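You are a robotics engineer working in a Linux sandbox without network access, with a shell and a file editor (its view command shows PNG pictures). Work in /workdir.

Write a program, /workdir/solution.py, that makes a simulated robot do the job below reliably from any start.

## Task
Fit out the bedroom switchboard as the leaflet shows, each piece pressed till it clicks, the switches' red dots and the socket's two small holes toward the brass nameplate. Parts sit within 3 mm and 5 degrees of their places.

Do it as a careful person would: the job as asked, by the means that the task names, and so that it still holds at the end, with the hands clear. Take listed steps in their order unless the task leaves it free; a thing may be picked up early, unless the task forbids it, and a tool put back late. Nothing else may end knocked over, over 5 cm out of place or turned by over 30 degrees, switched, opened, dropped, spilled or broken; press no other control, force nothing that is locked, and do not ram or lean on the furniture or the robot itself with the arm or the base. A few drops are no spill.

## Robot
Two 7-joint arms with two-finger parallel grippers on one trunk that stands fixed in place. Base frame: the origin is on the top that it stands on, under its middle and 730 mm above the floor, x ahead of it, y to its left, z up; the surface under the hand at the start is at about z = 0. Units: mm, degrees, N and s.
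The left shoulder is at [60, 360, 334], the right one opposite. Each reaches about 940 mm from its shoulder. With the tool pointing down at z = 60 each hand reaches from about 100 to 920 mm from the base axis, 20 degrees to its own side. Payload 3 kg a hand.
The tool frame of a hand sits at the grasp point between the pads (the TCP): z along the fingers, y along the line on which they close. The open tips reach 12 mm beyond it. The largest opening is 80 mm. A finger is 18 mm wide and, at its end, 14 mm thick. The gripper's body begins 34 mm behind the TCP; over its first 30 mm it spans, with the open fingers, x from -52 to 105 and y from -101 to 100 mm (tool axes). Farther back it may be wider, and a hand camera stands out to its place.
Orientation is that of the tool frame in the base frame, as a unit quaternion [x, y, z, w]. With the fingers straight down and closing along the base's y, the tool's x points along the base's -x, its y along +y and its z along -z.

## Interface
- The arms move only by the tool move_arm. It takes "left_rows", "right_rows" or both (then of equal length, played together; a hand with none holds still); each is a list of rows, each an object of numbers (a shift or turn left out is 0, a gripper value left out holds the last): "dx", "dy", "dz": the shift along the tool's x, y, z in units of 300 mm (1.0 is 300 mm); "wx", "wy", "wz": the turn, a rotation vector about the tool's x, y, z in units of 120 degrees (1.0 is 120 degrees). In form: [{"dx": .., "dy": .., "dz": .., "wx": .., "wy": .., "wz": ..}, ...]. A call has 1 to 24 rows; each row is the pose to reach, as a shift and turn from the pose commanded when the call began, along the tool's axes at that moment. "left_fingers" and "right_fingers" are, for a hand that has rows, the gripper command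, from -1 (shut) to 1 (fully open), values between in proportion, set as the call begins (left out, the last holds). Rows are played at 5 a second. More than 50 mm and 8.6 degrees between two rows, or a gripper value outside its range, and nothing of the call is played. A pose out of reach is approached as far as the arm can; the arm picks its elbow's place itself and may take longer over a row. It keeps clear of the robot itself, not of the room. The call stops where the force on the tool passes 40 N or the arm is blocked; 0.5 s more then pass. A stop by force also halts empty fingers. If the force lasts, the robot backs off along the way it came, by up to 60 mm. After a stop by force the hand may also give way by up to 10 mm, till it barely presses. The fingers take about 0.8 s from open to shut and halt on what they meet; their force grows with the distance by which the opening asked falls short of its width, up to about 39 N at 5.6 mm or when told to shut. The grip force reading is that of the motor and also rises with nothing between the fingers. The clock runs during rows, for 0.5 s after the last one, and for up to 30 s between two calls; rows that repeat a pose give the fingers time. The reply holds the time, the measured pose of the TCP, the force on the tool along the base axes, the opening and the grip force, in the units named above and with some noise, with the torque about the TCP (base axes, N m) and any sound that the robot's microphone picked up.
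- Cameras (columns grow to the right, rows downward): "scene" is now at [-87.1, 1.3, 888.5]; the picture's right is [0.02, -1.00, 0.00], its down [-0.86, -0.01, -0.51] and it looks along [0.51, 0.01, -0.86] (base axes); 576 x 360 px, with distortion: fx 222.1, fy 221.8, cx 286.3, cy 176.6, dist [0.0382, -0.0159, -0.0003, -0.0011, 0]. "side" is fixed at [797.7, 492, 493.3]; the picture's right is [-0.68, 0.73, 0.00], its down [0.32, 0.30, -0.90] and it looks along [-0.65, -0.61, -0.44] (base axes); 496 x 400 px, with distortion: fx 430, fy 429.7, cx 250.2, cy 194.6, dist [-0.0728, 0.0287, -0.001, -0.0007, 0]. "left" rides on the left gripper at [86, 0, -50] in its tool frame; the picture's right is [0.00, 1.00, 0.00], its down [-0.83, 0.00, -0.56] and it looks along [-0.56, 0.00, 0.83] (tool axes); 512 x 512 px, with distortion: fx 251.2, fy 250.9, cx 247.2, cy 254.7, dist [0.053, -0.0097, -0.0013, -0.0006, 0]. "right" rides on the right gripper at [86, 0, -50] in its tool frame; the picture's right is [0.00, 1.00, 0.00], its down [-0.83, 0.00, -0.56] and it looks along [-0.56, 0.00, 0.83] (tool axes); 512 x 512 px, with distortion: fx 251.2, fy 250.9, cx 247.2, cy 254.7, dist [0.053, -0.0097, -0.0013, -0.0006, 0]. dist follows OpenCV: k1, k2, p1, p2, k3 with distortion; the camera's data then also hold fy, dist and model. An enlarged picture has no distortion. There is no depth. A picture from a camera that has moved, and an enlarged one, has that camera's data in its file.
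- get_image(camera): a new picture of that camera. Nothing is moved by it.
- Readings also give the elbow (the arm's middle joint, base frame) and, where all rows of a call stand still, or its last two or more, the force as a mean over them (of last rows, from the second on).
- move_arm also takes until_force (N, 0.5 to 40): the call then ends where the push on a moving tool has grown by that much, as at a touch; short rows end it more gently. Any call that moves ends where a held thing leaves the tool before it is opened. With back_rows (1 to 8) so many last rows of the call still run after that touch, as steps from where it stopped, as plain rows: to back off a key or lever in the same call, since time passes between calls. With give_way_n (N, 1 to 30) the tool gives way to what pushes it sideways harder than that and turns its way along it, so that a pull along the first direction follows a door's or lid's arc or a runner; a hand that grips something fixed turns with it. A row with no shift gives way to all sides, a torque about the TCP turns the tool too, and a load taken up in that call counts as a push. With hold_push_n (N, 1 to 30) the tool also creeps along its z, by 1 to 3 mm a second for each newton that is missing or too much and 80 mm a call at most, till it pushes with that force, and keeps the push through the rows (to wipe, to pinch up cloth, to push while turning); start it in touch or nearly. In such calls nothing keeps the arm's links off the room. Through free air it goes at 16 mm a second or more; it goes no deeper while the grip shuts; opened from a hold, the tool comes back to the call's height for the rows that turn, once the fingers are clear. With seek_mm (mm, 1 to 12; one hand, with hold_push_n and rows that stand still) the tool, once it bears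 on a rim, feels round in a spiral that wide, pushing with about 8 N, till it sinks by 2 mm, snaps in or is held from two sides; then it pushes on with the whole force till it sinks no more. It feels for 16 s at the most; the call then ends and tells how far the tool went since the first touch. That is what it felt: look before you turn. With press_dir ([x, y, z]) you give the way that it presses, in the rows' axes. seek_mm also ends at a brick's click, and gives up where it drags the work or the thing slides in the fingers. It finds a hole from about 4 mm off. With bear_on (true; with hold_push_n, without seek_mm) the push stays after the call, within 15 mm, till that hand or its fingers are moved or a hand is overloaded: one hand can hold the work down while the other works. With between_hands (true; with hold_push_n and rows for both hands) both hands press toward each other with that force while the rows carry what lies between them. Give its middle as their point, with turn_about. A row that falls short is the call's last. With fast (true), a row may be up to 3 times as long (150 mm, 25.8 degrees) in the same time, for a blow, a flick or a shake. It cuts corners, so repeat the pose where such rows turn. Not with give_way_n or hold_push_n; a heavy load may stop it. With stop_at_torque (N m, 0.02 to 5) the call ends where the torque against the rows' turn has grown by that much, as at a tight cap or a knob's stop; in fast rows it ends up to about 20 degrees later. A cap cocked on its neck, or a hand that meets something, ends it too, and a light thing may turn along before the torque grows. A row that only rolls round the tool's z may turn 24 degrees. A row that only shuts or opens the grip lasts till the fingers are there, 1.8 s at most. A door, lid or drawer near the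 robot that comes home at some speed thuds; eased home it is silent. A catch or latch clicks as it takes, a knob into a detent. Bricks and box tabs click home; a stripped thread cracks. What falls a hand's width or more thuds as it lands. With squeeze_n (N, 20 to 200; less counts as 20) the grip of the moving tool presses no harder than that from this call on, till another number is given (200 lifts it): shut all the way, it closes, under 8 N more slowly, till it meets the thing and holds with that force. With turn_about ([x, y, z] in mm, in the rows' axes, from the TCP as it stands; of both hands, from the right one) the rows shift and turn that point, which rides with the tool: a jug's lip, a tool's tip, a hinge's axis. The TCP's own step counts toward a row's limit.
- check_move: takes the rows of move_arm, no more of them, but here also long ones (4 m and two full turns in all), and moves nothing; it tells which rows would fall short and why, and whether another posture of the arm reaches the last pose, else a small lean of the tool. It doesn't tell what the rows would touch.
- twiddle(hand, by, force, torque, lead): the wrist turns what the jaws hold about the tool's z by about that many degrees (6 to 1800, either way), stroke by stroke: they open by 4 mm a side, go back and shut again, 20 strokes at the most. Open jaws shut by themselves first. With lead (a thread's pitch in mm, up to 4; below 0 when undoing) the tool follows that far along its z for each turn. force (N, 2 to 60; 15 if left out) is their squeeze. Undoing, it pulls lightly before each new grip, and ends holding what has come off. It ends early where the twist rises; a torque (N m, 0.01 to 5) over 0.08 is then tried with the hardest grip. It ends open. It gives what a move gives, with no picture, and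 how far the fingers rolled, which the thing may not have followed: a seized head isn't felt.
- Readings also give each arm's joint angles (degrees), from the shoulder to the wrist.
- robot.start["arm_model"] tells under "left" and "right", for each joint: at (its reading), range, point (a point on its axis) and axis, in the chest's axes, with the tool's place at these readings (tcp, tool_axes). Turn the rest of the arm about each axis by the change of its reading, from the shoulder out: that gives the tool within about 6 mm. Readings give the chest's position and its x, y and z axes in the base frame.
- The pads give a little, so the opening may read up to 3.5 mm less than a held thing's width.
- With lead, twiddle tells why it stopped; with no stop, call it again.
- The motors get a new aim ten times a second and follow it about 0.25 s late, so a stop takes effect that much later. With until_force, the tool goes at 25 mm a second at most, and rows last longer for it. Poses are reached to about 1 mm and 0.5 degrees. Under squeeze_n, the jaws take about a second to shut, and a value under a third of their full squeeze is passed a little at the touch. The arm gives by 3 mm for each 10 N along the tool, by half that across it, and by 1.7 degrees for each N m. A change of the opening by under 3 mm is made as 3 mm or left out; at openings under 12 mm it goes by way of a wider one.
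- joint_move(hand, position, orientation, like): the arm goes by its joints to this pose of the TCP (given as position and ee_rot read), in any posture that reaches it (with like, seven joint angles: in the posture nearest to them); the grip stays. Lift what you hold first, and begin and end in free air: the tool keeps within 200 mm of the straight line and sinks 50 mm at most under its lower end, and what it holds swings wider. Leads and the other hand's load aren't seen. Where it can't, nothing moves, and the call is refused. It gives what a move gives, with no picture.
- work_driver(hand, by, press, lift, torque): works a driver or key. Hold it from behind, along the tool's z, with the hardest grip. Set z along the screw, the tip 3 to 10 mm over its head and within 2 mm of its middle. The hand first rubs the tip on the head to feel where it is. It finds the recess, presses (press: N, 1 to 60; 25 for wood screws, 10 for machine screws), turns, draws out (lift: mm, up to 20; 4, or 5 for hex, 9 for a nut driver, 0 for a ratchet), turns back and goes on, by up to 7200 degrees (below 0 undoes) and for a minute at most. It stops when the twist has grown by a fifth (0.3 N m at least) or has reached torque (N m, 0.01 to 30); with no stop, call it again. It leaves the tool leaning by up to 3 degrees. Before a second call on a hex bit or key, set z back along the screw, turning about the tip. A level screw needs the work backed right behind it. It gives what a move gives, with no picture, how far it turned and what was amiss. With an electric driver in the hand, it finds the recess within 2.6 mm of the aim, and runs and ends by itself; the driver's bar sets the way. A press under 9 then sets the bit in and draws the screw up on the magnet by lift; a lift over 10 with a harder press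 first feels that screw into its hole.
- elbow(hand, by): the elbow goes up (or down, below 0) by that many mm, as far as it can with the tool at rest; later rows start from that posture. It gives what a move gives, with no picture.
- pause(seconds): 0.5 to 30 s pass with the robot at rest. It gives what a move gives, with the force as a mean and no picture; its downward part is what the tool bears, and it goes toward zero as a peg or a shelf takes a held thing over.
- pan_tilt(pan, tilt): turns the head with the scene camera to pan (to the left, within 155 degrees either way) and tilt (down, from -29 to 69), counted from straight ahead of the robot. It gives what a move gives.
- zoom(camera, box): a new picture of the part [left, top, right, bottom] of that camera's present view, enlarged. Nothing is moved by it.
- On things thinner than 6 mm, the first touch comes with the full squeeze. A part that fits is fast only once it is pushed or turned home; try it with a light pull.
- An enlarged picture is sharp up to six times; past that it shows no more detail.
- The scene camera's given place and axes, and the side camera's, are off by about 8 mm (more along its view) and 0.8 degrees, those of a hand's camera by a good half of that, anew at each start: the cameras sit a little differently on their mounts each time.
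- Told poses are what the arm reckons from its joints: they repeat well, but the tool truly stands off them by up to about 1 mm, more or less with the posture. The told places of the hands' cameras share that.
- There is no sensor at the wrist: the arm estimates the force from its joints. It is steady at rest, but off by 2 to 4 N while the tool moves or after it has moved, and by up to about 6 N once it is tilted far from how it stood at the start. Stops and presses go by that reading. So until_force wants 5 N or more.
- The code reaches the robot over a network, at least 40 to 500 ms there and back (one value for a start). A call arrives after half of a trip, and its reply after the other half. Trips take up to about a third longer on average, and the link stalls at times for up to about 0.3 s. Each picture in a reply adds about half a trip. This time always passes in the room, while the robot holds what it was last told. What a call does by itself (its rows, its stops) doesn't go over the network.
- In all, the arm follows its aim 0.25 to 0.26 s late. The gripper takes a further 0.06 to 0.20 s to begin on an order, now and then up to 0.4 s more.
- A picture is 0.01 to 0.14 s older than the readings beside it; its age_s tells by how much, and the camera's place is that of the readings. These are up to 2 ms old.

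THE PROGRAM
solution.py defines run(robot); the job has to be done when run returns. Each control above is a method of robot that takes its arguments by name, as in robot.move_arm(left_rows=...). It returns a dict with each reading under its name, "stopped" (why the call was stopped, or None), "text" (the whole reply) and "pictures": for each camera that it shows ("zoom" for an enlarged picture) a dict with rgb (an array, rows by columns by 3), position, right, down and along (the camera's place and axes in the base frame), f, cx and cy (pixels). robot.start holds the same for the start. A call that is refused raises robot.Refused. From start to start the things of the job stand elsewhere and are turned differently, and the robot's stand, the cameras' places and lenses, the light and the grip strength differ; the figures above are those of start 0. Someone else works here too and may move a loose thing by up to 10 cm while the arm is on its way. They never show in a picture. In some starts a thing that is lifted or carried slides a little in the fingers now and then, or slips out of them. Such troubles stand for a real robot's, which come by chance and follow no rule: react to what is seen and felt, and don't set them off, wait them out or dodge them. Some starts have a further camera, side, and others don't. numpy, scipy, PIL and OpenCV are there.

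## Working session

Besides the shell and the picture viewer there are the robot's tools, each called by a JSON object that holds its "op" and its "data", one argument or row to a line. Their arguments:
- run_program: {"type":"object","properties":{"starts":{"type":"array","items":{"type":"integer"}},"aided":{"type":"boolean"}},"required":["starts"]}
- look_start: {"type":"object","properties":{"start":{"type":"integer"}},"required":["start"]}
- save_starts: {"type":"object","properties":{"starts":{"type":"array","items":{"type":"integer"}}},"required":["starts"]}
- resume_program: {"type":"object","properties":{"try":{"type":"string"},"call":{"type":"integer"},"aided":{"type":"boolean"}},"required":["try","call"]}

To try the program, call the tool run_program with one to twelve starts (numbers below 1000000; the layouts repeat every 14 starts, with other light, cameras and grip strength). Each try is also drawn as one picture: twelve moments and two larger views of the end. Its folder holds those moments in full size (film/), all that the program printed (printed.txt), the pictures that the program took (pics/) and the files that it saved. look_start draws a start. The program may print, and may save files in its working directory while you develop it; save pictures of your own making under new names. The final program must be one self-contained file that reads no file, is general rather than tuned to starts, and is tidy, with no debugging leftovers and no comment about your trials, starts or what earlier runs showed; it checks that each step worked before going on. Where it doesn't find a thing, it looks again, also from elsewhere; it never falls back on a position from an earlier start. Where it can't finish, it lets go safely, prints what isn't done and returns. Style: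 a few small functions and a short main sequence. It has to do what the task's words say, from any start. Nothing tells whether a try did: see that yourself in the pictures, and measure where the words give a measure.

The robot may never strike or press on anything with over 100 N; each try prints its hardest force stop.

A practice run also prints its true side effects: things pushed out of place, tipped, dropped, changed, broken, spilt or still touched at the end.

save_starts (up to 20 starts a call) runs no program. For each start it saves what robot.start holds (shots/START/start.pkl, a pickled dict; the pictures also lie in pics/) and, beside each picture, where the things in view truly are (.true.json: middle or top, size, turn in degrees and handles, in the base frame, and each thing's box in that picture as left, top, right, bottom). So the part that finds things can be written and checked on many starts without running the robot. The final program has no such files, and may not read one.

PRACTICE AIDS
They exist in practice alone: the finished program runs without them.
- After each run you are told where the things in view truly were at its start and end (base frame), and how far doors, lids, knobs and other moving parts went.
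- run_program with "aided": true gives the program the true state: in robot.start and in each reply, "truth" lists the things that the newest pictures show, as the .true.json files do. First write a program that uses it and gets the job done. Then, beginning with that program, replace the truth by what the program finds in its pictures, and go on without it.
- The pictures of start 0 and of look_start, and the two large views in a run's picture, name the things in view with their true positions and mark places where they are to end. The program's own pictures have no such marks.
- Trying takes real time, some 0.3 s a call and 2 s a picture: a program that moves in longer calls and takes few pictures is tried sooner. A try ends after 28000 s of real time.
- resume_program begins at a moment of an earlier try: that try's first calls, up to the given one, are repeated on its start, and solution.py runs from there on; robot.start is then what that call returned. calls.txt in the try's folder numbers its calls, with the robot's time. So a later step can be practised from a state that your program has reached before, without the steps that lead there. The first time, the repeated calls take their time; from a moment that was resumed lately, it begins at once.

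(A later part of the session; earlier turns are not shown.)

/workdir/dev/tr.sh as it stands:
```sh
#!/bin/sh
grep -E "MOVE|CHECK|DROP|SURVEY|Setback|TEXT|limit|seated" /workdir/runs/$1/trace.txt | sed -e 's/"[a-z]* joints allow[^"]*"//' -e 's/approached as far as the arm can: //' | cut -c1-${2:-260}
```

{"op": "run_program", "data": {
  "starts": [80,81,82,83,84,85,86,87,88,89,90,91],
  "aided": true
}}

```text
start 80: the program ran to its end; ended at 1580 s after 684 calls; force stops 2, the hardest at 50 N; side effects: none; picture: runs/031_start80/film.png
truly, at the start (base frame, mm): empty switchboard middle [216.0, -18.0, 26.0], turned -91.0 degrees; indicator module middle [362.0, 324.0, 26.0], turned -82.0 degrees; bell module middle [199.0, 262.0, 26.0], turned -82.0 degrees; socket module middle [276.0, 323.0, 24.0], turned -82.0 degrees; regulator module middle [289.0, 223.0, 29.0], turned -82.0 degrees; switch module middle [189.0, 331.0, 27.0], turned -82.0 degrees; switch module middle [208.0, 192.0, 27.0], turned 98.0 degrees; switch module middle [372.0, 244.0, 27.0], turned -82.0 degrees; cover frame middle [334.0, -254.0, 21.0], turned -8.0 degrees; fan knob middle [260.0, -339.0, 17.0], turned -98.0 degrees; night light middle [404.0, -361.0, 45.0], turned -98.0 degrees; switchboard leaflet middle [590.0, -30.0, 133.0], turned -90.0 degrees; module board middle [283.0, 273.0, 4.0], turned -82.0 degrees
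truly, at the end (base frame, mm): empty switchboard middle [216.0, -20.0, 26.0], turned -92.0 degrees; indicator module middle [220.0, 72.0, 50.0], turned -92.0 degrees; bell module middle [215.0, -43.0, 50.0], turned -92.0 degrees; socket module middle [217.0, 15.0, 48.0], turned -92.0 degrees; regulator module middle [212.0, -100.0, 53.0], turned 88.0 degrees; switch module middle [214.0, -66.0, 51.0], turned -92.0 degrees; switch module middle [216.0, -20.0, 51.0], turned -92.0 degrees; switch module middle [219.0, 49.0, 51.0], turned -92.0 degrees; cover frame middle [216.0, -20.0, 58.0], turned 87.0 degrees; fan knob middle [212.0, -100.0, 73.0], turned 176.0 degrees; night light middle [208.0, 15.0, 84.0], turned -92.0 degrees
[363] Setback: the frame did not click home.
[472] Setback: the hand met something beside the knob.
[620] Setback: the light has slid too far in the fingers.
[684] The switchboard is fitted out.
[684] views 178 sim 1580s real 3437s cpu 254s

start 81: the program ran to its end; ended at 995 s after 459 calls; force stops 0; side effects: none; picture: runs/031_start81/film.png
truly, at the start (base frame, mm): empty switchboard middle [208.0, -68.0, 26.0], turned -92.0 degrees; indicator module middle [373.0, 265.0, 26.0], turned -94.0 degrees; bell module middle [200.0, 238.0, 26.0], turned -94.0 degrees; socket module middle [289.0, 281.0, 24.0], turned -94.0 degrees; regulator module middle [281.0, 182.0, 29.0], turned -94.0 degrees; switch module middle [206.0, 308.0, 27.0], turned -94.0 degrees; switch module middle [195.0, 168.0, 27.0], turned 86.0 degrees; switch module middle [367.0, 185.0, 27.0], turned -94.0 degrees; cover frame middle [299.0, -332.0, 21.0], turned 9.0 degrees; fan knob middle [255.0, -435.0, 17.0], turned -81.0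 degrees; night light middle [398.0, -412.0, 45.0], turned -81.0 degrees; switchboard leaflet middle [594.0, -75.0, 133.0], turned -91.0 degrees; cover board middle [306.0, -376.0, 13.0], turned -81.0 degrees
truly, at the end (base frame, mm): empty switchboard middle [208.0, -72.0, 26.0], turned -92.0 degrees; indicator module middle [212.0, 20.0, 50.0], turned -92.0 degrees; bell module middle [208.0, -95.0, 50.0], turned -93.0 degrees; socket module middle [210.0, -37.0, 48.0], turned -93.0 degrees; regulator module middle [205.0, -152.0, 53.0], turned 88.0 degrees; switch module middle [207.0, -118.0, 51.0], turned -92.0 degrees; switch module middle [209.0, -72.0, 51.0], turned -92.0 degrees; switch module middle [211.0, -3.0, 51.0], turned -92.0 degrees; cover frame middle [208.0, -72.0, 57.0], turned 88.0 degrees; fan knob middle [205.0, -152.0, 73.0], turned 67.0 degrees; night light middle [201.0, -37.0, 83.0], turned -93.0 degrees; cover board middle [306.0, -376.0, 13.0], turned -81.0 degrees
[459] The switchboard is fitted out.
[459] views 122 sim 994s real 2167s cpu 111s

start 82: the program ran to its end; ended at 1112 s after 491 calls; force stops 0; side effects: none; picture: runs/031_start82/film.png
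truly, at the start (base frame, mm): empty switchboard middle [220.0, 17.0, 26.0], turned -95.0 degrees; indicator module middle [379.0, 335.0, 26.0], turned -92.0 degrees; bell module middle [208.0, 300.0, 26.0], turned -92.0 degrees; socket module middle [294.0, 348.0, 24.0], turned -92.0 degrees; regulator module middle [292.0, 248.0, 29.0], turned -92.0 degrees; switch module middle [210.0, 370.0, 27.0], turned -92.0 degrees; switch module middle [206.0, 230.0, 27.0], turned 88.0 degrees; switch module middle [377.0, 255.0, 27.0], turned -92.0 degrees; cover frame middle [304.0, -230.0, 21.0], turned -6.0 degrees; fan knob middle [234.0, -318.0, 17.0], turned -96.0 degrees; night light middle [379.0, -333.0, 45.0], turned -96.0 degrees; switchboard leaflet middle [589.0, 28.0, 133.0], turned -91.0 degrees; module board middle [293.0, 298.0, 4.0], turned -92.0 degrees; cover board middle [299.0, -274.0, 13.0], turned -96.0 degrees
truly, at the end (base frame, mm): empty switchboard middle [220.0, 16.0, 26.0], turned -94.0 degrees; indicator module middle [228.0, 108.0, 50.0], turned -94.0 degrees; bell module middle [219.0, -6.0, 50.0], turned -94.0 degrees; socket module middle [223.0, 51.0, 48.0], turned -94.0 degrees; regulator module middle [214.0, -64.0, 53.0], turned -94.0 degrees; switch module middle [217.0, -29.0, 51.0], turned -95.0 degrees; switch module middle [221.0, 16.0, 51.0], turned -94.0 degrees; switch module middle [226.0, 85.0, 51.0], turned -94.0 degrees; cover frame middle [220.0, 16.0, 57.0], turned 85.0 degrees; fan knob middle [214.0, -64.0, 73.0], turned 4.0 degrees; night light middle [214.0, 51.0, 83.0], turned -94.0 degrees
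[491] The switchboard is fitted out.
[491] views 129 sim 1112s real 2394s cpu 127s

start 83: the program ran to its end; ended at 2784 s after 835 calls; force stops 0; side effects: none; picture: runs/031_start83/film.png
truly, at the start (base frame, mm): empty switchboard middle [216.0, 21.0, 26.0], turned -101.0 degrees; indicator module middle [373.0, 368.0, 26.0], turned -86.0 degrees; bell module middle [206.0, 316.0, 26.0], turned -86.0 degrees; socket module middle [287.0, 372.0, 24.0], turned -86.0 degrees; regulator module middle [294.0, 272.0, 29.0], turned -86.0 degrees; switch module middle [201.0, 386.0, 27.0], turned -86.0 degrees; switch module middle [211.0, 246.0, 27.0], turned 94.0 degrees; switch module middle [378.0, 288.0, 27.0], turned -86.0 degrees; cover frame middle [313.0, -223.0, 21.0], turned 1.0 degrees; fan knob middle [254.0, -318.0, 17.0], turned -89.0 degrees; night light middle [399.0, -317.0, 45.0], turned -89.0 degrees; switchboard leaflet middle [570.0, 6.0, 133.0], turned -90.0 degrees; cover board middle [313.0, -268.0, 13.0], turned -89.0 degrees; module board middle [291.0, 322.0, 4.0], turned -86.0 degrees
truly, at the end (base frame, mm): empty switchboard middle [216.0, 21.0, 26.0], turned -101.0 degrees; indicator module middle [234.0, 111.0, 50.0], turned 79.0 degrees; bell module middle [212.0, -1.0, 50.0], turned 79.0 degrees; socket module middle [223.0, 55.0, 48.0], turned -101.0 degrees; regulator module middle [200.0, -58.0, 53.0], turned 79.0 degrees; switch module middle [207.0, -24.0, 51.0], turned -101.0 degrees; switch module middle [216.0, 21.0, 51.0], turned -101.0 degrees; switch module middle [230.0, 89.0, 51.0], turned -101.0 degrees; cover frame middle [289.0, -164.0, 13.0], turned 4.0 degrees; fan knob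 middle [254.0, -318.0, 17.0], turned -89.0 degrees; night light middle [399.0, -317.0, 45.0], turned -89.0 degrees
[84] Setback: the regulator is not where it was.
[119] Setback: the left hand did not arrive (stopped in row 4 (left hand): the held thing left the tool; the commanded pose is now the measured one).
[435] Setback: no frame was found.
[479] Setback: no frame was found.
[526] Setback: no frame was found.
[569] Setback: no frame was found.
[613] Setback: no frame was found.
[664] Setback: no frame was found.
[699] Setback: the hand met something beside the frame.
[746] Setback: no frame was found.
[797] Setback: no frame was found.
[832] Setback: the hand met something beside the frame.
[835] Not fitted: frame, knob, light.
[835] views 343 sim 2784s real 5988s cpu 1316s

start 84: the program ran to its end; ended at 911 s after 430 calls; force stops 0; side effects: none; picture: runs/031_start84/film.png
truly, at the start (base frame, mm): empty switchboard middle [210.0, -84.0, 26.0], turned -91.0 degrees; indicator module middle [380.0, 245.0, 26.0], turned -90.0 degrees; bell module middle [210.0, 205.0, 26.0], turned -90.0 degrees; socket module middle [295.0, 255.0, 24.0], turned -90.0 degrees; regulator module middle [295.0, 155.0, 29.0], turned -90.0 degrees; switch module middle [210.0, 275.0, 27.0], turned -90.0 degrees; switch module middle [210.0, 135.0, 27.0], turned 90.0 degrees; switch module middle [380.0, 165.0, 27.0], turned -90.0 degrees; cover frame middle [306.0, -314.0, 21.0], turned 4.0 degrees; fan knob middle [253.0, -414.0, 17.0], turned -86.0 degrees; night light middle [398.0, -403.0, 45.0], turned -86.0 degrees; switchboard leaflet middle [557.0, -19.0, 133.0], turned -89.0 degrees; cover board middle [309.0, -359.0, 13.0], turned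 -86.0 degrees; module board middle [295.0, 205.0, 4.0], turned -90.0 degrees
truly, at the end (base frame, mm): empty switchboard middle [211.0, -85.0, 26.0], turned -90.0 degrees; indicator module middle [212.0, 7.0, 50.0], turned -91.0 degrees; bell module middle [211.0, -108.0, 50.0], turned 90.0 degrees; socket module middle [211.0, -51.0, 48.0], turned -90.0 degrees; regulator module middle [210.0, -166.0, 53.0], turned 90.0 degrees; switch module middle [211.0, -131.0, 51.0], turned -90.0 degrees; switch module middle [211.0, -85.0, 51.0], turned -90.0 degrees; switch module middle [212.0, -16.0, 51.0], turned -90.0 degrees; cover frame middle [211.0, -85.0, 57.0], turned 90.0 degrees; fan knob middle [210.0, -166.0, 73.0], turned 34.0 degrees; night light middle [202.0, -51.0, 83.0], turned 89.0 degrees; cover board middle [309.0, -359.0, 13.0], turned -86.0 degrees
[430] The switchboard is fitted out.
[430] views 119 sim 910s real 1911s cpu 112s

start 85: the program ran to its end; ended at 1109 s after 586 calls; force stops 0; side effects: none; picture: runs/031_start85/film.png
truly, at the start (base frame, mm): empty switchboard middle [209.0, 20.0, 26.0], turned -103.0 degrees; indicator module middle [373.0, 359.0, 26.0], turned -85.0 degrees; bell module middle [207.0, 304.0, 26.0], turned -85.0 degrees; socket module middle [287.0, 362.0, 24.0], turned -85.0 degrees; regulator module middle [296.0, 262.0, 29.0], turned -85.0 degrees; switch module middle [201.0, 374.0, 27.0], turned -85.0 degrees; switch module middle [213.0, 235.0, 27.0], turned 95.0 degrees; switch module middle [380.0, 280.0, 27.0], turned -85.0 degrees; cover frame middle [317.0, -238.0, 21.0], turned 11.0 degrees; fan knob middle [277.0, -343.0, 17.0], turned -79.0 degrees;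 night light middle [419.0, -315.0, 45.0], turned -79.0 degrees; switchboard leaflet middle [596.0, 38.0, 133.0], turned -91.0 degrees; cover board middle [326.0, -283.0, 13.0], turned -79.0 degrees; module board middle [292.0, 312.0, 4.0], turned -85.0 degrees
truly, at the end (base frame, mm): empty switchboard middle [210.0, 21.0, 26.0], turned -103.0 degrees; indicator module middle [231.0, 110.0, 50.0], turned 78.0 degrees; bell module middle [205.0, -2.0, 50.0], turned -103.0 degrees; socket module middle [217.0, 54.0, 48.0], turned -103.0 degrees; regulator module middle [191.0, -58.0, 53.0], turned -103.0 degrees; switch module middle [199.0, -24.0, 52.0], turned -103.0 degrees; switch module middle [210.0, 20.0, 51.0], turned -103.0 degrees; switch module middle [226.0, 88.0, 51.0], turned -103.0 degrees; cover frame middle [210.0, 21.0, 57.0], turned 77.0 degrees; fan knob middle [191.0, -58.0, 73.0], turned 173.0 degrees; night light middle [209.0, 56.0, 83.0], turned -103.0 degrees
[85] Setback: the regulator is not where it was.
[310] Setback: the left hand did not arrive (stopped in row 5 (left hand): the held thing left the tool; the commanded pose is now the measured one).
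[586] The switchboard is fitted out.
[586] views 169 sim 1109s real 2223s cpu 118s

start 86: the program ran to its end; ended at 1092 s after 578 calls; force stops 0; side effects: none; picture: runs/031_start86/film.png
truly, at the start (base frame, mm): empty switchboard middle [220.0, 18.0, 26.0], turned -99.0 degrees; indicator module middle [378.0, 339.0, 26.0], turned -92.0 degrees; bell module middle [207.0, 305.0, 26.0], turned -92.0 degrees; socket module middle [294.0, 352.0, 24.0], turned -92.0 degrees; regulator module middle [290.0, 252.0, 29.0], turned -92.0 degrees; switch module middle [209.0, 375.0, 27.0], turned -92.0 degrees; switch module middle [205.0, 235.0, 27.0], turned 88.0 degrees; switch module middle [375.0, 259.0, 27.0], turned -92.0 degrees; cover frame middle [340.0, -232.0, 21.0], turned -3.0 degrees; fan knob middle [275.0, -323.0, 17.0], turned -93.0 degrees; night light middle [419.0, -332.0, 45.0], turned -93.0 degrees; switchboard leaflet middle [595.0, 21.0, 133.0], turned -91.0 degrees; cover board middle [337.0, -277.0, 13.0], turned -93.0 degrees; module board middle [292.0, 302.0, 4.0], turned -92.0 degrees
truly, at the end (base frame, mm): empty switchboard middle [220.0, 16.0, 26.0], turned -99.0 degrees; indicator module middle [234.0, 107.0, 50.0], turned -99.0 degrees; bell module middle [217.0, -6.0, 50.0], turned -98.0 degrees; socket module middle [226.0, 51.0, 48.0], turned -99.0 degrees; regulator module middle [208.0, -63.0, 53.0], turned -99.0 degrees; switch module middle [214.0, -29.0, 51.0], turned -99.0 degrees; switch module middle [221.0, 16.0, 51.0], turned -99.0 degrees; switch module middle [231.0, 85.0, 51.0], turned -99.0 degrees; cover frame middle [220.0, 16.0, 57.0], turned 81.0 degrees; fan knob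 middle [208.0, -63.0, 73.0], turned 135.0 degrees; night light middle [217.0, 51.0, 84.0], turned 81.0 degrees
[578] The switchboard is fitted out.
[578] views 154 sim 1092s real 2362s cpu 164s

start 87: the program ran to its end; ended at 1137 s after 594 calls; force stops 1, the hardest at 40 N; side effects: none; picture: runs/031_start87/film.png
truly, at the start (base frame, mm): empty switchboard middle [202.0, -78.0, 26.0], turned -79.0 degrees; indicator module middle [374.0, 255.0, 26.0], turned -89.0 degrees; bell module middle [205.0, 211.0, 26.0], turned -89.0 degrees; socket module middle [289.0, 263.0, 24.0], turned -89.0 degrees; regulator module middle [291.0, 163.0, 29.0], turned -89.0 degrees; switch module middle [203.0, 280.0, 27.0], turned -89.0 degrees; switch module middle [207.0, 141.0, 27.0], turned 91.0 degrees; switch module middle [376.0, 175.0, 27.0], turned -89.0 degrees; cover frame middle [315.0, -336.0, 21.0], turned 8.0 degrees; fan knob middle [269.0, -438.0, 17.0], turned -82.0 degrees; night light middle [413.0, -418.0, 45.0], turned -82.0 degrees; cover board middle [321.0, -380.0, 13.0], turned -82.0 degrees; switchboard leaflet middle [584.0, -76.0, 133.0], turned -90.0 degrees; module board middle [290.0, 213.0, 4.0], turned -89.0 degrees
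truly, at the end (base frame, mm): empty switchboard middle [204.0, -81.0, 26.0], turned -79.0 degrees; indicator module middle [187.0, 9.0, 50.0], turned 101.0 degrees; bell module middle [209.0, -103.0, 50.0], turned 101.0 degrees; socket module middle [198.0, -47.0, 48.0], turned -79.0 degrees; regulator module middle [220.0, -160.0, 53.0], turned -79.0 degrees; switch module middle [213.0, -126.0, 51.0], turned -79.0 degrees; switch module middle [205.0, -81.0, 51.0], turned -79.0 degrees; switch module middle [191.0, -13.0, 51.0], turned -79.0 degrees; cover frame middle [204.0, -81.0, 57.0], turned -79.0 degrees; fan knob middle [220.0, -160.0, 73.0], turned -27.0 degrees; night light middle [189.0, -48.0, 83.0], turned 101.0 degrees; cover board middle [321.0, -380.0, 13.0], turned -82.0 degrees
[66] Setback: the left hand did not arrive (stopped in row 6 (left hand): the held thing left the tool; the commanded pose is now the measured one).
[520] Setback: the left hand did not arrive (stopped in row 3 (left hand): the held thing left the tool; the commanded pose is now the measured one).
[594] The switchboard is fitted out.
[594] views 167 sim 1137s real 2461s cpu 160s

start 88: the program ran to its end; ended at 3020 s after 828 calls; force stops 0; side effects: none; picture: runs/031_start88/film.png
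truly, at the start (base frame, mm): empty switchboard middle [202.0, -70.0, 26.0], turned -91.0 degrees; indicator module middle [381.0, 284.0, 26.0], turned -90.0 degrees; bell module middle [211.0, 245.0, 26.0], turned -90.0 degrees; socket module middle [296.0, 294.0, 24.0], turned -90.0 degrees; regulator module middle [296.0, 194.0, 29.0], turned -90.0 degrees; switch module middle [211.0, 315.0, 27.0], turned -90.0 degrees; switch module middle [211.0, 175.0, 27.0], turned 90.0 degrees; switch module middle [381.0, 204.0, 27.0], turned -90.0 degrees; cover frame middle [318.0, -340.0, 21.0], turned -2.0 degrees; fan knob middle [255.0, -433.0, 17.0], turned -92.0 degrees; night light middle [400.0, -438.0, 45.0], turned -92.0 degrees; switchboard leaflet middle [590.0, -52.0, 133.0], turned -91.0 degrees; cover board middle [317.0, -385.0, 13.0], turned -92.0 degrees; module board middle [296.0, 244.0, 4.0], turned -90.0 degrees
truly, at the end (base frame, mm): empty switchboard middle [203.0, -72.0, 26.0], turned -91.0 degrees; indicator module middle [205.0, 20.0, 50.0], turned -91.0 degrees; bell module middle [203.0, -95.0, 50.0], turned -91.0 degrees; socket module middle [204.0, -38.0, 48.0], turned -91.0 degrees; regulator module middle [202.0, -153.0, 53.0], turned -91.0 degrees; switch module middle [203.0, -118.0, 51.0], turned -91.0 degrees; switch module middle [203.0, -72.0, 51.0], turned -91.0 degrees; switch module middle [204.0, -3.0, 51.0], turned -91.0 degrees; cover frame middle [241.0, -104.0, 46.0], turned 87.0 degrees; fan knob middle [255.0, -433.0, 17.0], turned -92.0 degrees; night light middle [400.0, -438.0, 45.0], turned -92.0 degrees; cover board middle [317.0, -385.0, 13.0], turned -92.0 degrees
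[276] Setback: the right hand did not arrive (stopped in row 6 (right hand): the held thing left the tool; the commanded pose is now the measured one).
[406] Setback: no frame was found.
[453] Setback: no frame was found.
[496] Setback: no frame was found.
[546] Setback: no frame was found.
[595] Setback: no frame was found.
[637] Setback: no frame was found.
[684] Setback: no frame was found.
[732] Setback: no frame was found.
[774] Setback: no frame was found.
[826] Setback: no frame was found.
[828] Not fitted: frame, knob, light.
[828] views 331 sim 3020s real 6426s cpu 1430s

start 89: the program ran to its end; ended at 697 s after 411 calls; force stops 0; side effects: none; picture: runs/031_start89/film.png
truly, at the start (base frame, mm): empty switchboard middle [207.0, -88.0, 26.0], turned -90.0 degrees; indicator module middle [367.0, 252.0, 26.0], turned -86.0 degrees; bell module middle [200.0, 200.0, 26.0], turned -86.0 degrees; socket module middle [281.0, 256.0, 24.0], turned -86.0 degrees; regulator module middle [288.0, 156.0, 29.0], turned -86.0 degrees; switch module middle [195.0, 270.0, 27.0], turned -86.0 degrees; switch module middle [205.0, 130.0, 27.0], turned 94.0 degrees; switch module middle [373.0, 172.0, 27.0], turned -86.0 degrees; cover frame middle [316.0, -351.0, 21.0], turned -8.0 degrees; fan knob middle [243.0, -436.0, 17.0], turned -98.0 degrees; night light middle [386.0, -457.0, 45.0], turned -98.0 degrees; switchboard leaflet middle [554.0, -4.0, 133.0], turned -85.0 degrees; cover board middle [310.0, -395.0, 13.0], turned -98.0 degrees; module board middle [285.0, 206.0, 4.0], turned -86.0 degrees
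truly, at the end (base frame, mm): empty switchboard middle [207.0, -89.0, 26.0], turned -89.0 degrees; indicator module middle [207.0, 3.0, 50.0], turned -89.0 degrees; bell module middle [208.0, -112.0, 50.0], turned 91.0 degrees; socket module middle [207.0, -55.0, 48.0], turned -90.0 degrees; regulator module middle [208.0, -170.0, 53.0], turned -89.0 degrees; switch module middle [208.0, -135.0, 51.0], turned -90.0 degrees; switch module middle [207.0, -89.0, 51.0], turned -89.0 degrees; switch module middle [207.0, -20.0, 51.0], turned -90.0 degrees; cover frame middle [207.0, -89.0, 57.0], turned 90.0 degrees; fan knob middle [208.0, -170.0, 73.0], turned 22.0 degrees; night light middle [198.0, -54.0, 83.0], turned 90.0 degrees; cover board middle [310.0, -396.0, 13.0], turned -98.0 degrees
[411] The switchboard is fitted out.
[411] views 110 sim 697s real 1576s cpu 84s

start 90: the program ran to its end; ended at 1131 s after 584 calls; force stops 0; side effects: none; picture: runs/031_start90/film.png
truly, at the start (base frame, mm): empty switchboard middle [217.0, -129.0, 26.0], turned -80.0 degrees; indicator module middle [365.0, 240.0, 26.0], turned -81.0 degrees; bell module middle [204.0, 174.0, 26.0], turned -81.0 degrees; socket module middle [280.0, 236.0, 24.0], turned -81.0 degrees; regulator module middle [295.0, 138.0, 29.0], turned -81.0 degrees; switch module middle [193.0, 243.0, 27.0], turned -81.0 degrees; switch module middle [215.0, 104.0, 27.0], turned 99.0 degrees; switch module middle [378.0, 161.0, 27.0], turned -81.0 degrees; cover frame middle [299.0, -395.0, 21.0], turned 8.0 degrees; fan knob middle [253.0, -498.0, 17.0], turned -82.0 degrees; night light middle [396.0, -477.0, 45.0], turned -82.0 degrees; switchboard leaflet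 middle [585.0, -205.0, 133.0], turned -87.0 degrees; cover board middle [305.0, -440.0, 13.0], turned -82.0 degrees; module board middle [288.0, 187.0, 4.0], turned -81.0 degrees
truly, at the end (base frame, mm): empty switchboard middle [217.0, -129.0, 26.0], turned -80.0 degrees; indicator module middle [201.0, -39.0, 50.0], turned -80.0 degrees; bell module middle [220.0, -152.0, 50.0], turned -80.0 degrees; socket module middle [211.0, -95.0, 48.0], turned -80.0 degrees; regulator module middle [230.0, -209.0, 53.0], turned 100.0 degrees; switch module middle [224.0, -175.0, 51.0], turned -80.0 degrees; switch module middle [216.0, -129.0, 51.0], turned -80.0 degrees; switch module middle [205.0, -61.0, 51.0], turned -80.0 degrees; cover frame middle [217.0, -129.0, 57.0], turned -80.0 degrees; fan knob middle [230.0, -209.0, 73.0], turned 18.0 degrees; night light middle [202.0, -97.0, 84.0], turned -80.0 degrees; cover board middle [305.0, -440.0, 13.0], turned -82.0 degrees
[288] Setback: the frame has slid too far in the fingers.
[584] The switchboard is fitted out.
[584] views 159 sim 1130s real 2369s cpu 96s

start 91: the program ran to its end; ended at 1064 s after 547 calls; force stops 0; side effects: none; picture: runs/031_start91/film.png
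truly, at the start (base frame, mm): empty switchboard middle [209.0, -86.0, 26.0], turned -81.0 degrees; indicator module middle [380.0, 245.0, 26.0], turned -90.0 degrees; bell module middle [210.0, 205.0, 26.0], turned -90.0 degrees; socket module middle [295.0, 255.0, 24.0], turned -90.0 degrees; regulator module middle [295.0, 155.0, 29.0], turned -90.0 degrees; switch module middle [210.0, 275.0, 27.0], turned -90.0 degrees; switch module middle [210.0, 135.0, 27.0], turned 90.0 degrees; switch module middle [380.0, 165.0, 27.0], turned -90.0 degrees; cover frame middle [310.0, -332.0, 21.0], turned -6.0 degrees; fan knob middle [242.0, -421.0, 17.0], turned -96.0 degrees; night light middle [386.0, -435.0, 45.0], turned -96.0 degrees; switchboard leaflet middle [584.0, -112.0, 133.0], turned -89.0 degrees; cover board middle [306.0, -377.0, 13.0], turned -96.0 degrees; module board middle [295.0, 205.0, 4.0], turned -90.0 degrees
truly, at the end (base frame, mm): empty switchboard middle [210.0, -85.0, 26.0], turned -81.0 degrees; indicator module middle [196.0, 5.0, 50.0], turned -81.0 degrees; bell module middle [214.0, -108.0, 50.0], turned 99.0 degrees; socket module middle [204.0, -51.0, 48.0], turned -81.0 degrees; regulator module middle [222.0, -165.0, 53.0], turned 99.0 degrees; switch module middle [217.0, -131.0, 51.0], turned -81.0 degrees; switch module middle [210.0, -85.0, 51.0], turned -81.0 degrees; switch module middle [199.0, -17.0, 51.0], turned -81.0 degrees; cover frame middle [210.0, -85.0, 57.0], turned -81.0 degrees; fan knob middle [222.0, -165.0, 73.0], turned -28.0 degrees; night light middle [196.0, -53.0, 84.0], turned -81.0 degrees; cover board middle [306.0, -377.0, 13.0], turned -95.0 degrees
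[547] The switchboard is fitted out.
[547] views 151 sim 1064s real 2174s cpu 94s
```

```bash
cd /workdir; for s in 80 81 82 83 84 85 86 87 88 89 90 91; do echo "== $s"; dev/tr.sh 031_start$s 175 | grep -v TEXT | awk '/MOVE frame/{p=1} p' | sed -e 's/ [0-9]*s \[.*//' | head -22; done
```

```text
== 80
[296 t576] MOVE frame [ 333.1 -251.7   16.3] left w60 yaw -8 lean 7 -> seat -92 lean 8 tilt 0>0
[306 t592] DROP frame [ 307.2 -251.   100.3] row 2 of 21
[308 t597] Setback: dropped on purpose.
[326 t646] SURVEY 16s v81-87 frame [ 334 -253   21] t0 (true t0 off 2)
[326 t646] MOVE frame [ 334.  -252.6   16.4] left w60 yaw 172 lean 15 -> seat -92 lean 15 tilt 0>0
[359 t703]     stopped: row 3 (left hand): the force on the tool passed its limit at 50 N (the readings are from after the stop) | heard: None [217.9, 4.4, 66.0] [0.8, -2.2, 1
[363 t707] Setback: the frame did not click home.
[403 t915] SURVEY 126s v94-111 frame [218 -21  61] t1 (true t13 off 3)
[403 t915] MOVE frame [218.  -20.5  56.7] left w60 yaw -92 lean 15 -> seat -92 lean 15 tilt 1>0
[421 t950]     stopped: row 3 (left hand): the force on the tool passed its limit at 42 N (the readings are from after the stop) | heard: None [217.9, 3.7, 66.2] [0.2, -0.4, 5
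[425 t955] MOVE knob [ 261.1 -337.5    7.9] left w29.7 yaw -150 lean 0 -> seat 117 lean 0 tilt 0>0
[426 t955]     CHECK left hand would fall short: row 13 (row 13: the arm would meet the other arm; short by 11.0 mm and 2.0 degrees; another posture of the arm reaches the las
[426 t955] MOVE knob [ 261.1 -337.5    7.9] left w29.7 yaw 150 lean -0 -> seat -93 lean -0 tilt 0>0
[427 t955]     CHECK left hand would fall short: row 21 (row 21: the arm would meet the other arm; short by 9.0 mm and 3.0 degrees; another posture of the arm reaches the last
[427 t955] MOVE knob [ 261.1 -337.5    7.9] left w29.7 yaw 180 lean -0 -> seat -63 lean -0 tilt 0>0
[428 t955]     CHECK left hand would fall short: row 17 (row 17: the arm would meet the other arm; short by 11.0 mm and 3.0 degrees; another posture of the arm reaches the las
[428 t955] MOVE knob [ 261.1 -337.5    7.9] left w29.7 yaw -150 lean -15 -> seat 117 lean -15 tilt 0>0
[438 t975] DROP knob [ 219.3 -116.   135.3] row 19 of 25
[440 t980] Setback: dropped on purpose.
[463 t1033] SURVEY 4s v119-127 knob [ 222 -218   17] t0 (true t0 off 3)
[463 t1033] MOVE knob [ 222.  -218.4    8.2] left w29.7 yaw -30 lean 38 -> [345.   0.   0.] -33 lean 38 tilt 0>0
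[472 t1058] Setback: the hand met something beside the knob.
== 81
[322 t672] MOVE frame [ 298.6 -332.7   15.2] left w60 yaw -171 lean 0 -> seat -92 lean 0 tilt 0>0
[347 t729] MOVE knob [ 254.  -435.5    7.4] right w29.7 yaw -30 lean 30 -> seat 118 lean 30 tilt 0>0
[380 t794] MOVE light [ 398.2 -414.3    9.6] right w36.2 yaw 10 lean -0 -> seat 178 lean -0 tilt 0>0
[392 t821] DROP light [ 298.8 -148.7  133.4] row 20 of 31
[394 t826] Setback: dropped on purpose.
[424 t916] SURVEY 32s v101-115 light [376  17  13] t87 (true t88 off 2)
[424 t916] MOVE light [351.5  39.   11.1] left w36.2 yaw -42 lean 42 -> seat -2 lean -45 tilt 87>0
[429 t935]     CHECK left hand would fall short: row 20, 21, 22, 23, 24 (row 20: joint 1, 7 at its end (1 is at the shoulder); short by 2.0 mm and 7.0 degrees; no clear postur
[429 t935] MOVE light [351.5  39.   11.1] left w36.2 yaw -42 lean 42 -> seat 178 lean -45 tilt 87>0
== 82
[310 t666] MOVE frame [ 301.5 -228.9   15.4] left w60 yaw 175 lean 15 -> seat -94 lean 15 tilt 0>0
[335 t711] MOVE knob [ 232.6 -317.7    6.8] left w29.7 yaw -149 lean -8 -> seat 116 lean -8 tilt 0>0
[345 t732] DROP knob [ 250.8 -268.9  135.3] row 7 of 23
[347 t737] Setback: dropped on purpose.
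[371 t820] SURVEY 29s v89-98 knob [ 244 -257   16] t0 (true t0 off 3)
[371 t820] MOVE knob [ 244.1 -257.     7.1] left w29.7 yaw 180 lean -0 -> seat -64 lean -0 tilt 0>0
[402 t888] MOVE light [ 377.2 -331.8   11. ] left w36.2 yaw 175 lean -0 -> seat -4 lean -0 tilt 0>0
[412 t913] DROP light [ 308.1 -170.3  134.8] row 14 of 32
[414 t918] Setback: dropped on purpose.
[441 t1000] SURVEY 27s v108-118 light [ 290 -229   21] t88 (true t88 off 3)
[441 t1000] MOVE light [ 297.2 -196.8   19.1] left w36.2 yaw -103 lean 35 -> seat 176 lean -52 tilt 88>0
[443 t1011]     CHECK left hand would fall short: row 20, 21, 22, 23, 24 (row 20: the arm would meet the other arm; short by 0.0 mm and 6.0 degrees; another posture of the arm
[443 t1011] MOVE light [ 297.2 -196.8   19.1] left w36.2 yaw -103 lean 5 -> [347.6 275.2  19.5] -94 lean 5 tilt 88>88
[460 t1048] MOVE light [347.6 275.2  19.5] left w36.2 yaw -94 lean 50 -> seat 176 lean -38 tilt 88>0
== 83
[374 t648] MOVE frame [ 311.8 -221.9   15.5] right w60 yaw -180 lean 0 -> seat -102 lean -0 tilt 0>0
[387 t673] DROP frame [ 328.9 -199.6  134.2] row 4 of 17
[389 t677] Setback: dropped on purpose.
[435 t899] SURVEY 137s v119-141  MISSING ['frame'] [('frame', (289.0, -164.0, 13.0), 17)]
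[435 t899] Setback: no frame was found.
[479 t1116] SURVEY 130s v142-164  MISSING ['frame'] [('frame', (289.0, -164.0, 13.0), 17)]
[479 t1116] Setback: no frame was found.
[526 t1344] SURVEY 138s v165-187  MISSING ['frame'] [('frame', (289.0, -164.0, 13.0), 17)]
[526 t1344] Setback: no frame was found.
[569 t1558] SURVEY 127s v188-209  MISSING ['frame'] [('frame', (289.0, -164.0, 13.0), 17)]
[569 t1558] Setback: no frame was found.
[613 t1776] SURVEY 133s v210-232  MISSING ['frame'] [('frame', (289.0, -164.0, 13.0), 17)]
[613 t1776] Setback: no frame was found.
[664 t1994] SURVEY 129s v233-259  MISSING ['frame'] [('frame', (289.0, -164.0, 13.0), 17)]
[664 t1994] Setback: no frame was found.
[690 t2098] SURVEY 68s v260-273 frame [ 287 -163   14] t14 (true t17 off 2)
[690 t2098] MOVE frame [ 287.4 -164.     9.7] right w60 yaw -177 lean -0 -> [380.   0.   0.] 78 lean -0 tilt 14>0
[699 t2137] Setback: the hand met something beside the frame.
[746 t2362] SURVEY 135s v276-300  MISSING ['frame'] [('frame', (289.0, -164.0, 13.0), 17)]
[746 t2362] Setback: no frame was found.
[797 t2609] SURVEY 154s v301-325  MISSING ['frame'] [('frame', (289.0, -164.0, 13.0), 17)]
[797 t2609] Setback: no frame was found.
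== 84
[308 t670] MOVE frame [ 305.3 -314.2   15.5] left w60 yaw -176 lean -0 -> seat -91 lean -0 tilt 0>0
[333 t710] MOVE knob [ 252.4 -413.5    7.1] right w29.7 yaw -30 lean 30 -> seat 89 lean 30 tilt 0>0
[363 t763] MOVE light [ 397.4 -402.6    9. ] right w36.2 yaw 3 lean -0 -> seat 180 lean -0 tilt 0>0
[375 t785] DROP light [ 372.5 -303.7  134.4] row 10 of 32
[377 t790] Setback: dropped on purpose.
[397 t837] SURVEY 4s v105-112 light [ 494 -295   13] t87 (true t88 off 1)
[397 t837] MOVE light [ 490.  -262.1   11.1] right w36.2 yaw -83 lean 49 -> seat 179 lean -38 tilt 87>0
== 85
[403 t770] MOVE frame [ 316.4 -238.8   16. ] right w60 yaw -168 lean -0 -> seat -103 lean 0 tilt 0>0
[432 t814] MOVE knob [ 276.8 -344.1    8.3] left w29.7 yaw -149 lean 0 -> seat 107 lean -0 tilt 0>0
[435 t825]     CHECK left hand would fall short: row 22 (row 22: the arm would meet the other arm; short by 19.0 mm and 2.0 degrees; another posture of the arm reaches the las
[435 t825] MOVE knob [ 276.8 -344.1    8.3] left w29.7 yaw 151 lean -0 -> seat -103 lean 0 tilt 0>0
[436 t825]     CHECK left hand would fall short: row 22 (row 22: the arm would meet the other arm; short by 29.0 mm and 7.0 degrees; another posture of the arm reaches the las
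[436 t825] MOVE knob [ 276.8 -344.1    8.3] left w29.7 yaw -179 lean -0 -> seat -73 lean 0 tilt 0>0
[437 t825]     CHECK left hand would fall short: row 22 (row 22: the arm would meet the other arm; short by 34.0 mm and 7.0 degrees; another posture of the arm reaches the las
[437 t825] MOVE knob [ 276.8 -344.1    8.3] left w29.7 yaw -29 lean 8 -> seat -133 lean 7 tilt 0>0
[438 t825]     CHECK left hand would fall short: row 21 (row 21: the arm would meet the other arm; short by 13.0 mm and 4.0 degrees; another posture of the arm reaches the las
[438 t825] MOVE knob [ 276.8 -344.1    8.3] left w29.7 yaw 1 lean 15 -> seat -133 lean 15 tilt 0>0
[449 t845] DROP knob [ 326.5 -329.   135.7] row 7 of 31
[451 t849] Setback: dropped on purpose.
[472 t897] SURVEY 2s v135-142 knob [ 318 -314   16] t1 (true t0 off 1)
[472 t897] MOVE knob [ 318.  -314.4    7.5] left w29.7 yaw -150 lean 0 -> seat 106 lean -0 tilt 1>0
[502 t944] MOVE light [ 419.6 -314.9   10. ] left w36.2 yaw -168 lean 1 -> seat -14 lean 0 tilt 1>0
[515 t969] DROP light [ 411.4 -299.8  135.9] row 4 of 29
[517 t973] Setback: dropped on purpose.
[540 t1024] SURVEY 3s v152-158 light [ 334 -263   21] t87 (true t88 off 1)
[540 t1024] MOVE light [ 354.2 -236.7   19.5] left w36.2 yaw -127 lean 5 -> [353.4  34.3  11.5] -104 lean 5 tilt 87>88
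[558 t1060] MOVE light [353.4  34.3  11.5] left w36.2 yaw -104 lean 43 -> seat 166 lean -45 tilt 88>0
== 86
[302 t502] MOVE frame [ 339.9 -231.9   15.8] right w60 yaw -3 lean 15 -> seat 81 lean 15 tilt 0>0
[332 t545] MOVE knob [ 275.3 -323.8    7.4] left w29.7 yaw -151 lean 0 -> seat 112 lean -0 tilt 0>0
[345 t572] DROP knob [ 246.8 -212.   135.3] row 9 of 19
[347 t576] Setback: dropped on purpose.
[370 t642] SURVEY 21s v88-96 knob [ 225 -192   23] t87 (true t87 off 1)
[370 t642] MOVE knob [ 232.7 -194.6   22.6] left w29.7 yaw -16 lean 18 -> [336.9 -57.6  14.8] 163 lean 15 tilt 87>90
[389 t682] MOVE knob [336.9 -57.6  14.8] left w29.7 yaw -17 lean 45 -> [347.2 239.6  11.9] 171 lean -30 tilt 90>15
[429 t767] SURVEY 5s v105-112 knob [346 241  16] t0 (true t0 off 1)
[429 t767] MOVE knob [346.  241.3   7.7] right w29.7 yaw -150 lean -0 -> seat 111 lean -0 tilt 0>0
[458 t815] MOVE light [ 419.8 -331.2   11.5] right w36.2 yaw 177 lean 0 -> seat -8 lean -0 tilt 0>0
[468 t831] DROP light [ 390.8 -275.3  135.3] row 7 of 32
[470 t835] Setback: dropped on purpose.
[492 t904] SURVEY 29s v122-130 light [ 279 -525   19] t105 (true t105 off 2)
[492 t904] MOVE light [ 311.2 -525.8   27.8] right w24.2 yaw -1 lean 15 -> [385.6  34.2  24.4] 81 lean 19 tilt 105>101
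[509 t938] MOVE light [385.6  34.2  24.4] left w24.2 yaw -99 lean 56 -> [349.5 239.3   9.4] 171 lean -38 tilt 101>8
[549 t1046] SURVEY 30s v139-147 light [349 238  42] t1 (true t0 off 1)
[549 t1046] MOVE light [349.  238.2   8. ] left w36.2 yaw -101 lean -0 -> seat -9 lean -0 tilt 1>0
== 87
[367 t669] MOVE frame [ 314.7 -335.2   15.3] left w60 yaw -172 lean 0 -> seat 101 lean -0 tilt 0>0
[395 t705] MOVE knob [ 268.4 -437.9    6.2] right w29.7 yaw -32 lean 22 -> [345. -60.   0.] 71 lean 22 tilt 0>0
[409 t734] DROP knob [347.5 -54.9 134.1] row 24 of 29
[411 t739] Setback: dropped on purpose.
[441 t822] SURVEY 30s v116-126 knob [354 -50   9] t0 (true t0 off 1)
[441 t822] MOVE knob [354.  -50.1   0. ] left w29.7 yaw -150 lean -0 -> seat 131 lean -0 tilt 0>0
[471 t882] MOVE light [ 412.2 -417.8   10.5] right w36.2 yaw 8 lean 0 -> seat -169 lean -0 tilt 0>0
[486 t914] DROP light [ 395.6 -389.3  135.4] row 5 of 33
[488 t918] Setback: dropped on purpose.
[507 t959] SURVEY 2s v136-142 light [ 357 -225   19] t104 (true t105 off 1)
[507 t959] MOVE light [ 385.3 -241.6   27.2] left w24.2 yaw 149 lean 22 -> [369.5 184.7  15.8] -169 lean -37 tilt 104>45
[520 t991] Setback: the left hand did not arrive (stopped in row 3 (left hand): the held thing left the tool; the commanded pose is now the measured one).
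[547 t1055] SURVEY 6s v146-156 light [234 208  21] t88 (true t88 off 1)
[547 t1055] MOVE light [266.8 214.9  20. ] right w36.2 yaw -168 lean -2 -> [351.6 -94.6  11.5] 101 lean -2 tilt 88>88
[564 t1090] MOVE light [351.6 -94.6  11.5] right w36.2 yaw 101 lean 43 -> seat -169 lean -45 tilt 88>0
== 88
[345 t696] MOVE frame [ 317.8 -339.3   15.4] left w60 yaw 178 lean 0 -> seat -91 lean 0 tilt 0>0
[355 t714] DROP frame [226.  -90.2 135.7] row 14 of 18
[357 t718] Setback: dropped on purpose.
[406 t932] SURVEY 128s v104-126  MISSING ['frame'] [('frame', (241.0, -104.0, 46.0), 60)]
[406 t932] Setback: no frame was found.
[453 t1160] SURVEY 132s v127-150  MISSING ['frame'] [('frame', (241.0, -104.0, 46.0), 60)]
[453 t1160] Setback: no frame was found.
[496 t1384] SURVEY 128s v151-171  MISSING ['frame'] [('frame', (241.0, -104.0, 46.0), 60)]
[496 t1384] Setback: no frame was found.
[546 t1604] SURVEY 119s v172-194  MISSING ['frame'] [('frame', (241.0, -104.0, 46.0), 60)]
[546 t1604] Setback: no frame was found.
[595 t1833] SURVEY 134s v195-220  MISSING ['frame'] [('frame', (241.0, -104.0, 46.0), 60)]
[595 t1833] Setback: no frame was found.
[637 t2044] SURVEY 117s v221-240  MISSING ['frame'] [('frame', (241.0, -104.0, 46.0), 60)]
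[637 t2044] Setback: no frame was found.
[684 t2271] SURVEY 129s v241-260  MISSING ['frame'] [('frame', (241.0, -104.0, 46.0), 60)]
[684 t2271] Setback: no frame was found.
[732 t2510] SURVEY 142s v261-285  MISSING ['frame'] [('frame', (241.0, -104.0, 46.0), 60)]
[732 t2510] Setback: no frame was found.
[774 t2745] SURVEY 142s v286-305  MISSING ['frame'] [('frame', (241.0, -104.0, 46.0), 60)]
[774 t2745] Setback: no frame was found.
[826 t3006] SURVEY 158s v306-330  MISSING ['frame'] [('frame', (241.0, -104.0, 46.0), 60)]
== 89
[288 t484] MOVE frame [ 315.1 -351.    15.6] left w60 yaw 171 lean 0 -> seat -90 lean -0 tilt 0>0
[298 t497] DROP frame [ 344.3 -355.1  136.2] row 3 of 20
[300 t501] Setback: dropped on purpose.
[325 t565] SURVEY 23s v82-91 frame [ 307 -336   20] t0 (true t0 off 1)
[325 t565] MOVE frame [ 306.9 -336.    15.6] left w60 yaw 178 lean 0 -> seat -90 lean -0 tilt 0>0
[354 t613] MOVE knob [ 241.8 -435.8    7.8] right w29.7 yaw -31 lean 30 -> seat 90 lean 30 tilt 0>0
[381 t652] MOVE light [ 385.4 -458.2   10.2] right w36.2 yaw 171 lean 0 -> seat -0 lean 0 tilt 0>0
== 90
[273 t493] MOVE frame [ 298.2 -395.8   15.4] right w60 yaw 9 lean 30 -> [ 380. -120.    0.] 99 lean 30 tilt 0>0
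[288 t522] Setback: the frame has slid too far in the fingers.
[305 t559] SURVEY 0s v78-83 frame [ 379 -119    5] t0 (true t0 off 4)
[305 t559] MOVE frame [ 378.6 -118.8    0.9] left w60 yaw -81 lean 0 -> seat 99 lean -0 tilt 0>0
[336 t609] MOVE knob [ 253.4 -499.4    6.7] right w29.7 yaw -29 lean 30 -> seat 69 lean 30 tilt 0>0
[367 t659] MOVE light [ 397.1 -477.4   10.5] right w36.2 yaw 9 lean 7 -> seat 10 lean 8 tilt 0>0
[377 t675] DROP light [ 349.6 -228.   133.6] row 12 of 21
[379 t680] Setback: dropped on purpose.
[404 t732] SURVEY 5s v99-106 light [ 299 -312   19] t105 (true t105 off 3)
[404 t732] MOVE light [ 318.2 -285.6   27.8] left w29.826127334755256 yaw -120 lean 18 -> [ 310.8 -125.5   24.4] 15 lean 15 tilt 105>101
[406 t740]     CHECK left hand would fall short: row 20, 21, 22, 23, 24 (row 20: the arm would meet the other arm; short by 10.0 mm and 2.0 degrees; another posture of the arm
[406 t740] MOVE light [ 318.2 -285.6   27.8] left w30.61799417018532 yaw -120 lean -0 -> [ 379.2 -114.5   24.4] -165 lean -3 tilt 105>101
[440 t813] SURVEY 2s v111-116 light [ 343 -119   19] t105 (true t105 off 2)
[440 t813] MOVE light [ 374.4 -110.7   27.5] left w24.2 yaw -166 lean 37 -> [362.4 122.8  13.5] -171 lean -38 tilt 105>30
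[477 t893] SURVEY 4s v121-128 light [291  48  19] t91 (true t90 off 2)
[477 t893] MOVE light [321.5  34.9  19.7] left w24.2 yaw -23 lean -1 -> [348.4 -81.2   6.7] -81 lean 52 tilt 91>38
[514 t973] SURVEY 3s v133-140 light [306 -39  13] t88 (true t88 off 1)
[514 t973] MOVE light [309.6 -72.2  11.5] right w48.0941811015942 yaw 69 lean 36 -> [ 310.2 -125.6   11.5] -18 lean 36 tilt 88>88
[551 t1059] SURVEY 4s v145-152 light [ 341 -118   13] t88 (true t88 off 2)
[551 t1059] MOVE light [ 307.6 -119.2   11.5] left w36.2 yaw 2 lean 43 -> seat 9 lean -45 tilt 88>0
[556 t1078]     CHECK left hand would fall short: row 20, 21, 22, 23, 24 (row 20: the arm would meet the robot's body; short by 0.0 mm and 4.0 degrees; another posture of the 
[556 t1078] MOVE light [ 307.6 -119.2   11.5] left w36.2 yaw 2 lean 43 -> seat -171 lean -45 tilt 88>0
== 91
[310 t593] MOVE frame [ 310.1 -331.    15.6] left w60 yaw 176 lean 0 -> seat 99 lean -0 tilt 0>0
[338 t633] MOVE knob [ 243.1 -421.     7.1] right w29.7 yaw -30 lean 30 -> seat 99 lean 30 tilt 0>0
[351 t660] DROP knob [ 264.1 -432.6  135. ] row 4 of 34
[353 t664] Setback: dropped on purpose.
[373 t709] SURVEY 3s v94-101 knob [ 262 -430   16] t0 (true t0 off 3)
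[373 t709] MOVE knob [ 262.3 -430.4    7.5] right w29.7 yaw -0 lean 30 -> seat 69 lean 30 tilt 0>0
[401 t753] MOVE light [ 388.1 -432.6    9. ] right w36.2 yaw 175 lean -0 -> seat 9 lean 0 tilt 0>0
[414 t779] DROP light [ 255.6 -108.9  133. ] row 22 of 30
[416 t784] Setback: dropped on purpose.
[446 t844] SURVEY 7s v111-123 light [332  -7  19] t104 (true t105 off 5)
[446 t844] MOVE light [301.1 -17.8  27.4] left w24.2 yaw -160 lean -29 -> [347.2 -73.3   4.2] -81 lean 53 tilt 104>23
[481 t928] SURVEY 3s v128-134 light [284 -24  13] t88 (true t88 off 1)
[481 t928] MOVE light [272.8 -55.4  11.5] left w50.965413570342655 yaw 39 lean 36 -> [310.2 -65.7  11.5] -22 lean 36 tilt 88>88
[513 t999] SURVEY 2s v139-144 light [345 -59  13] t87 (true t88 off 1)
[513 t999] MOVE light [311.7 -64.   11.2] left w36.2 yaw 9 lean 42 -> seat 9 lean -45 tilt 87>0
[516 t1006]     CHECK left hand would fall short: row 20, 21, 22, 23, 24 (row 20: the arm would meet the robot's body; short by 0.0 mm and 3.0 degrees; another posture of the 
[516 t1006] MOVE light [311.7 -64.   11.2] left w36.2 yaw 9 lean 42 -> seat -171 lean -45 tilt 87>0
```

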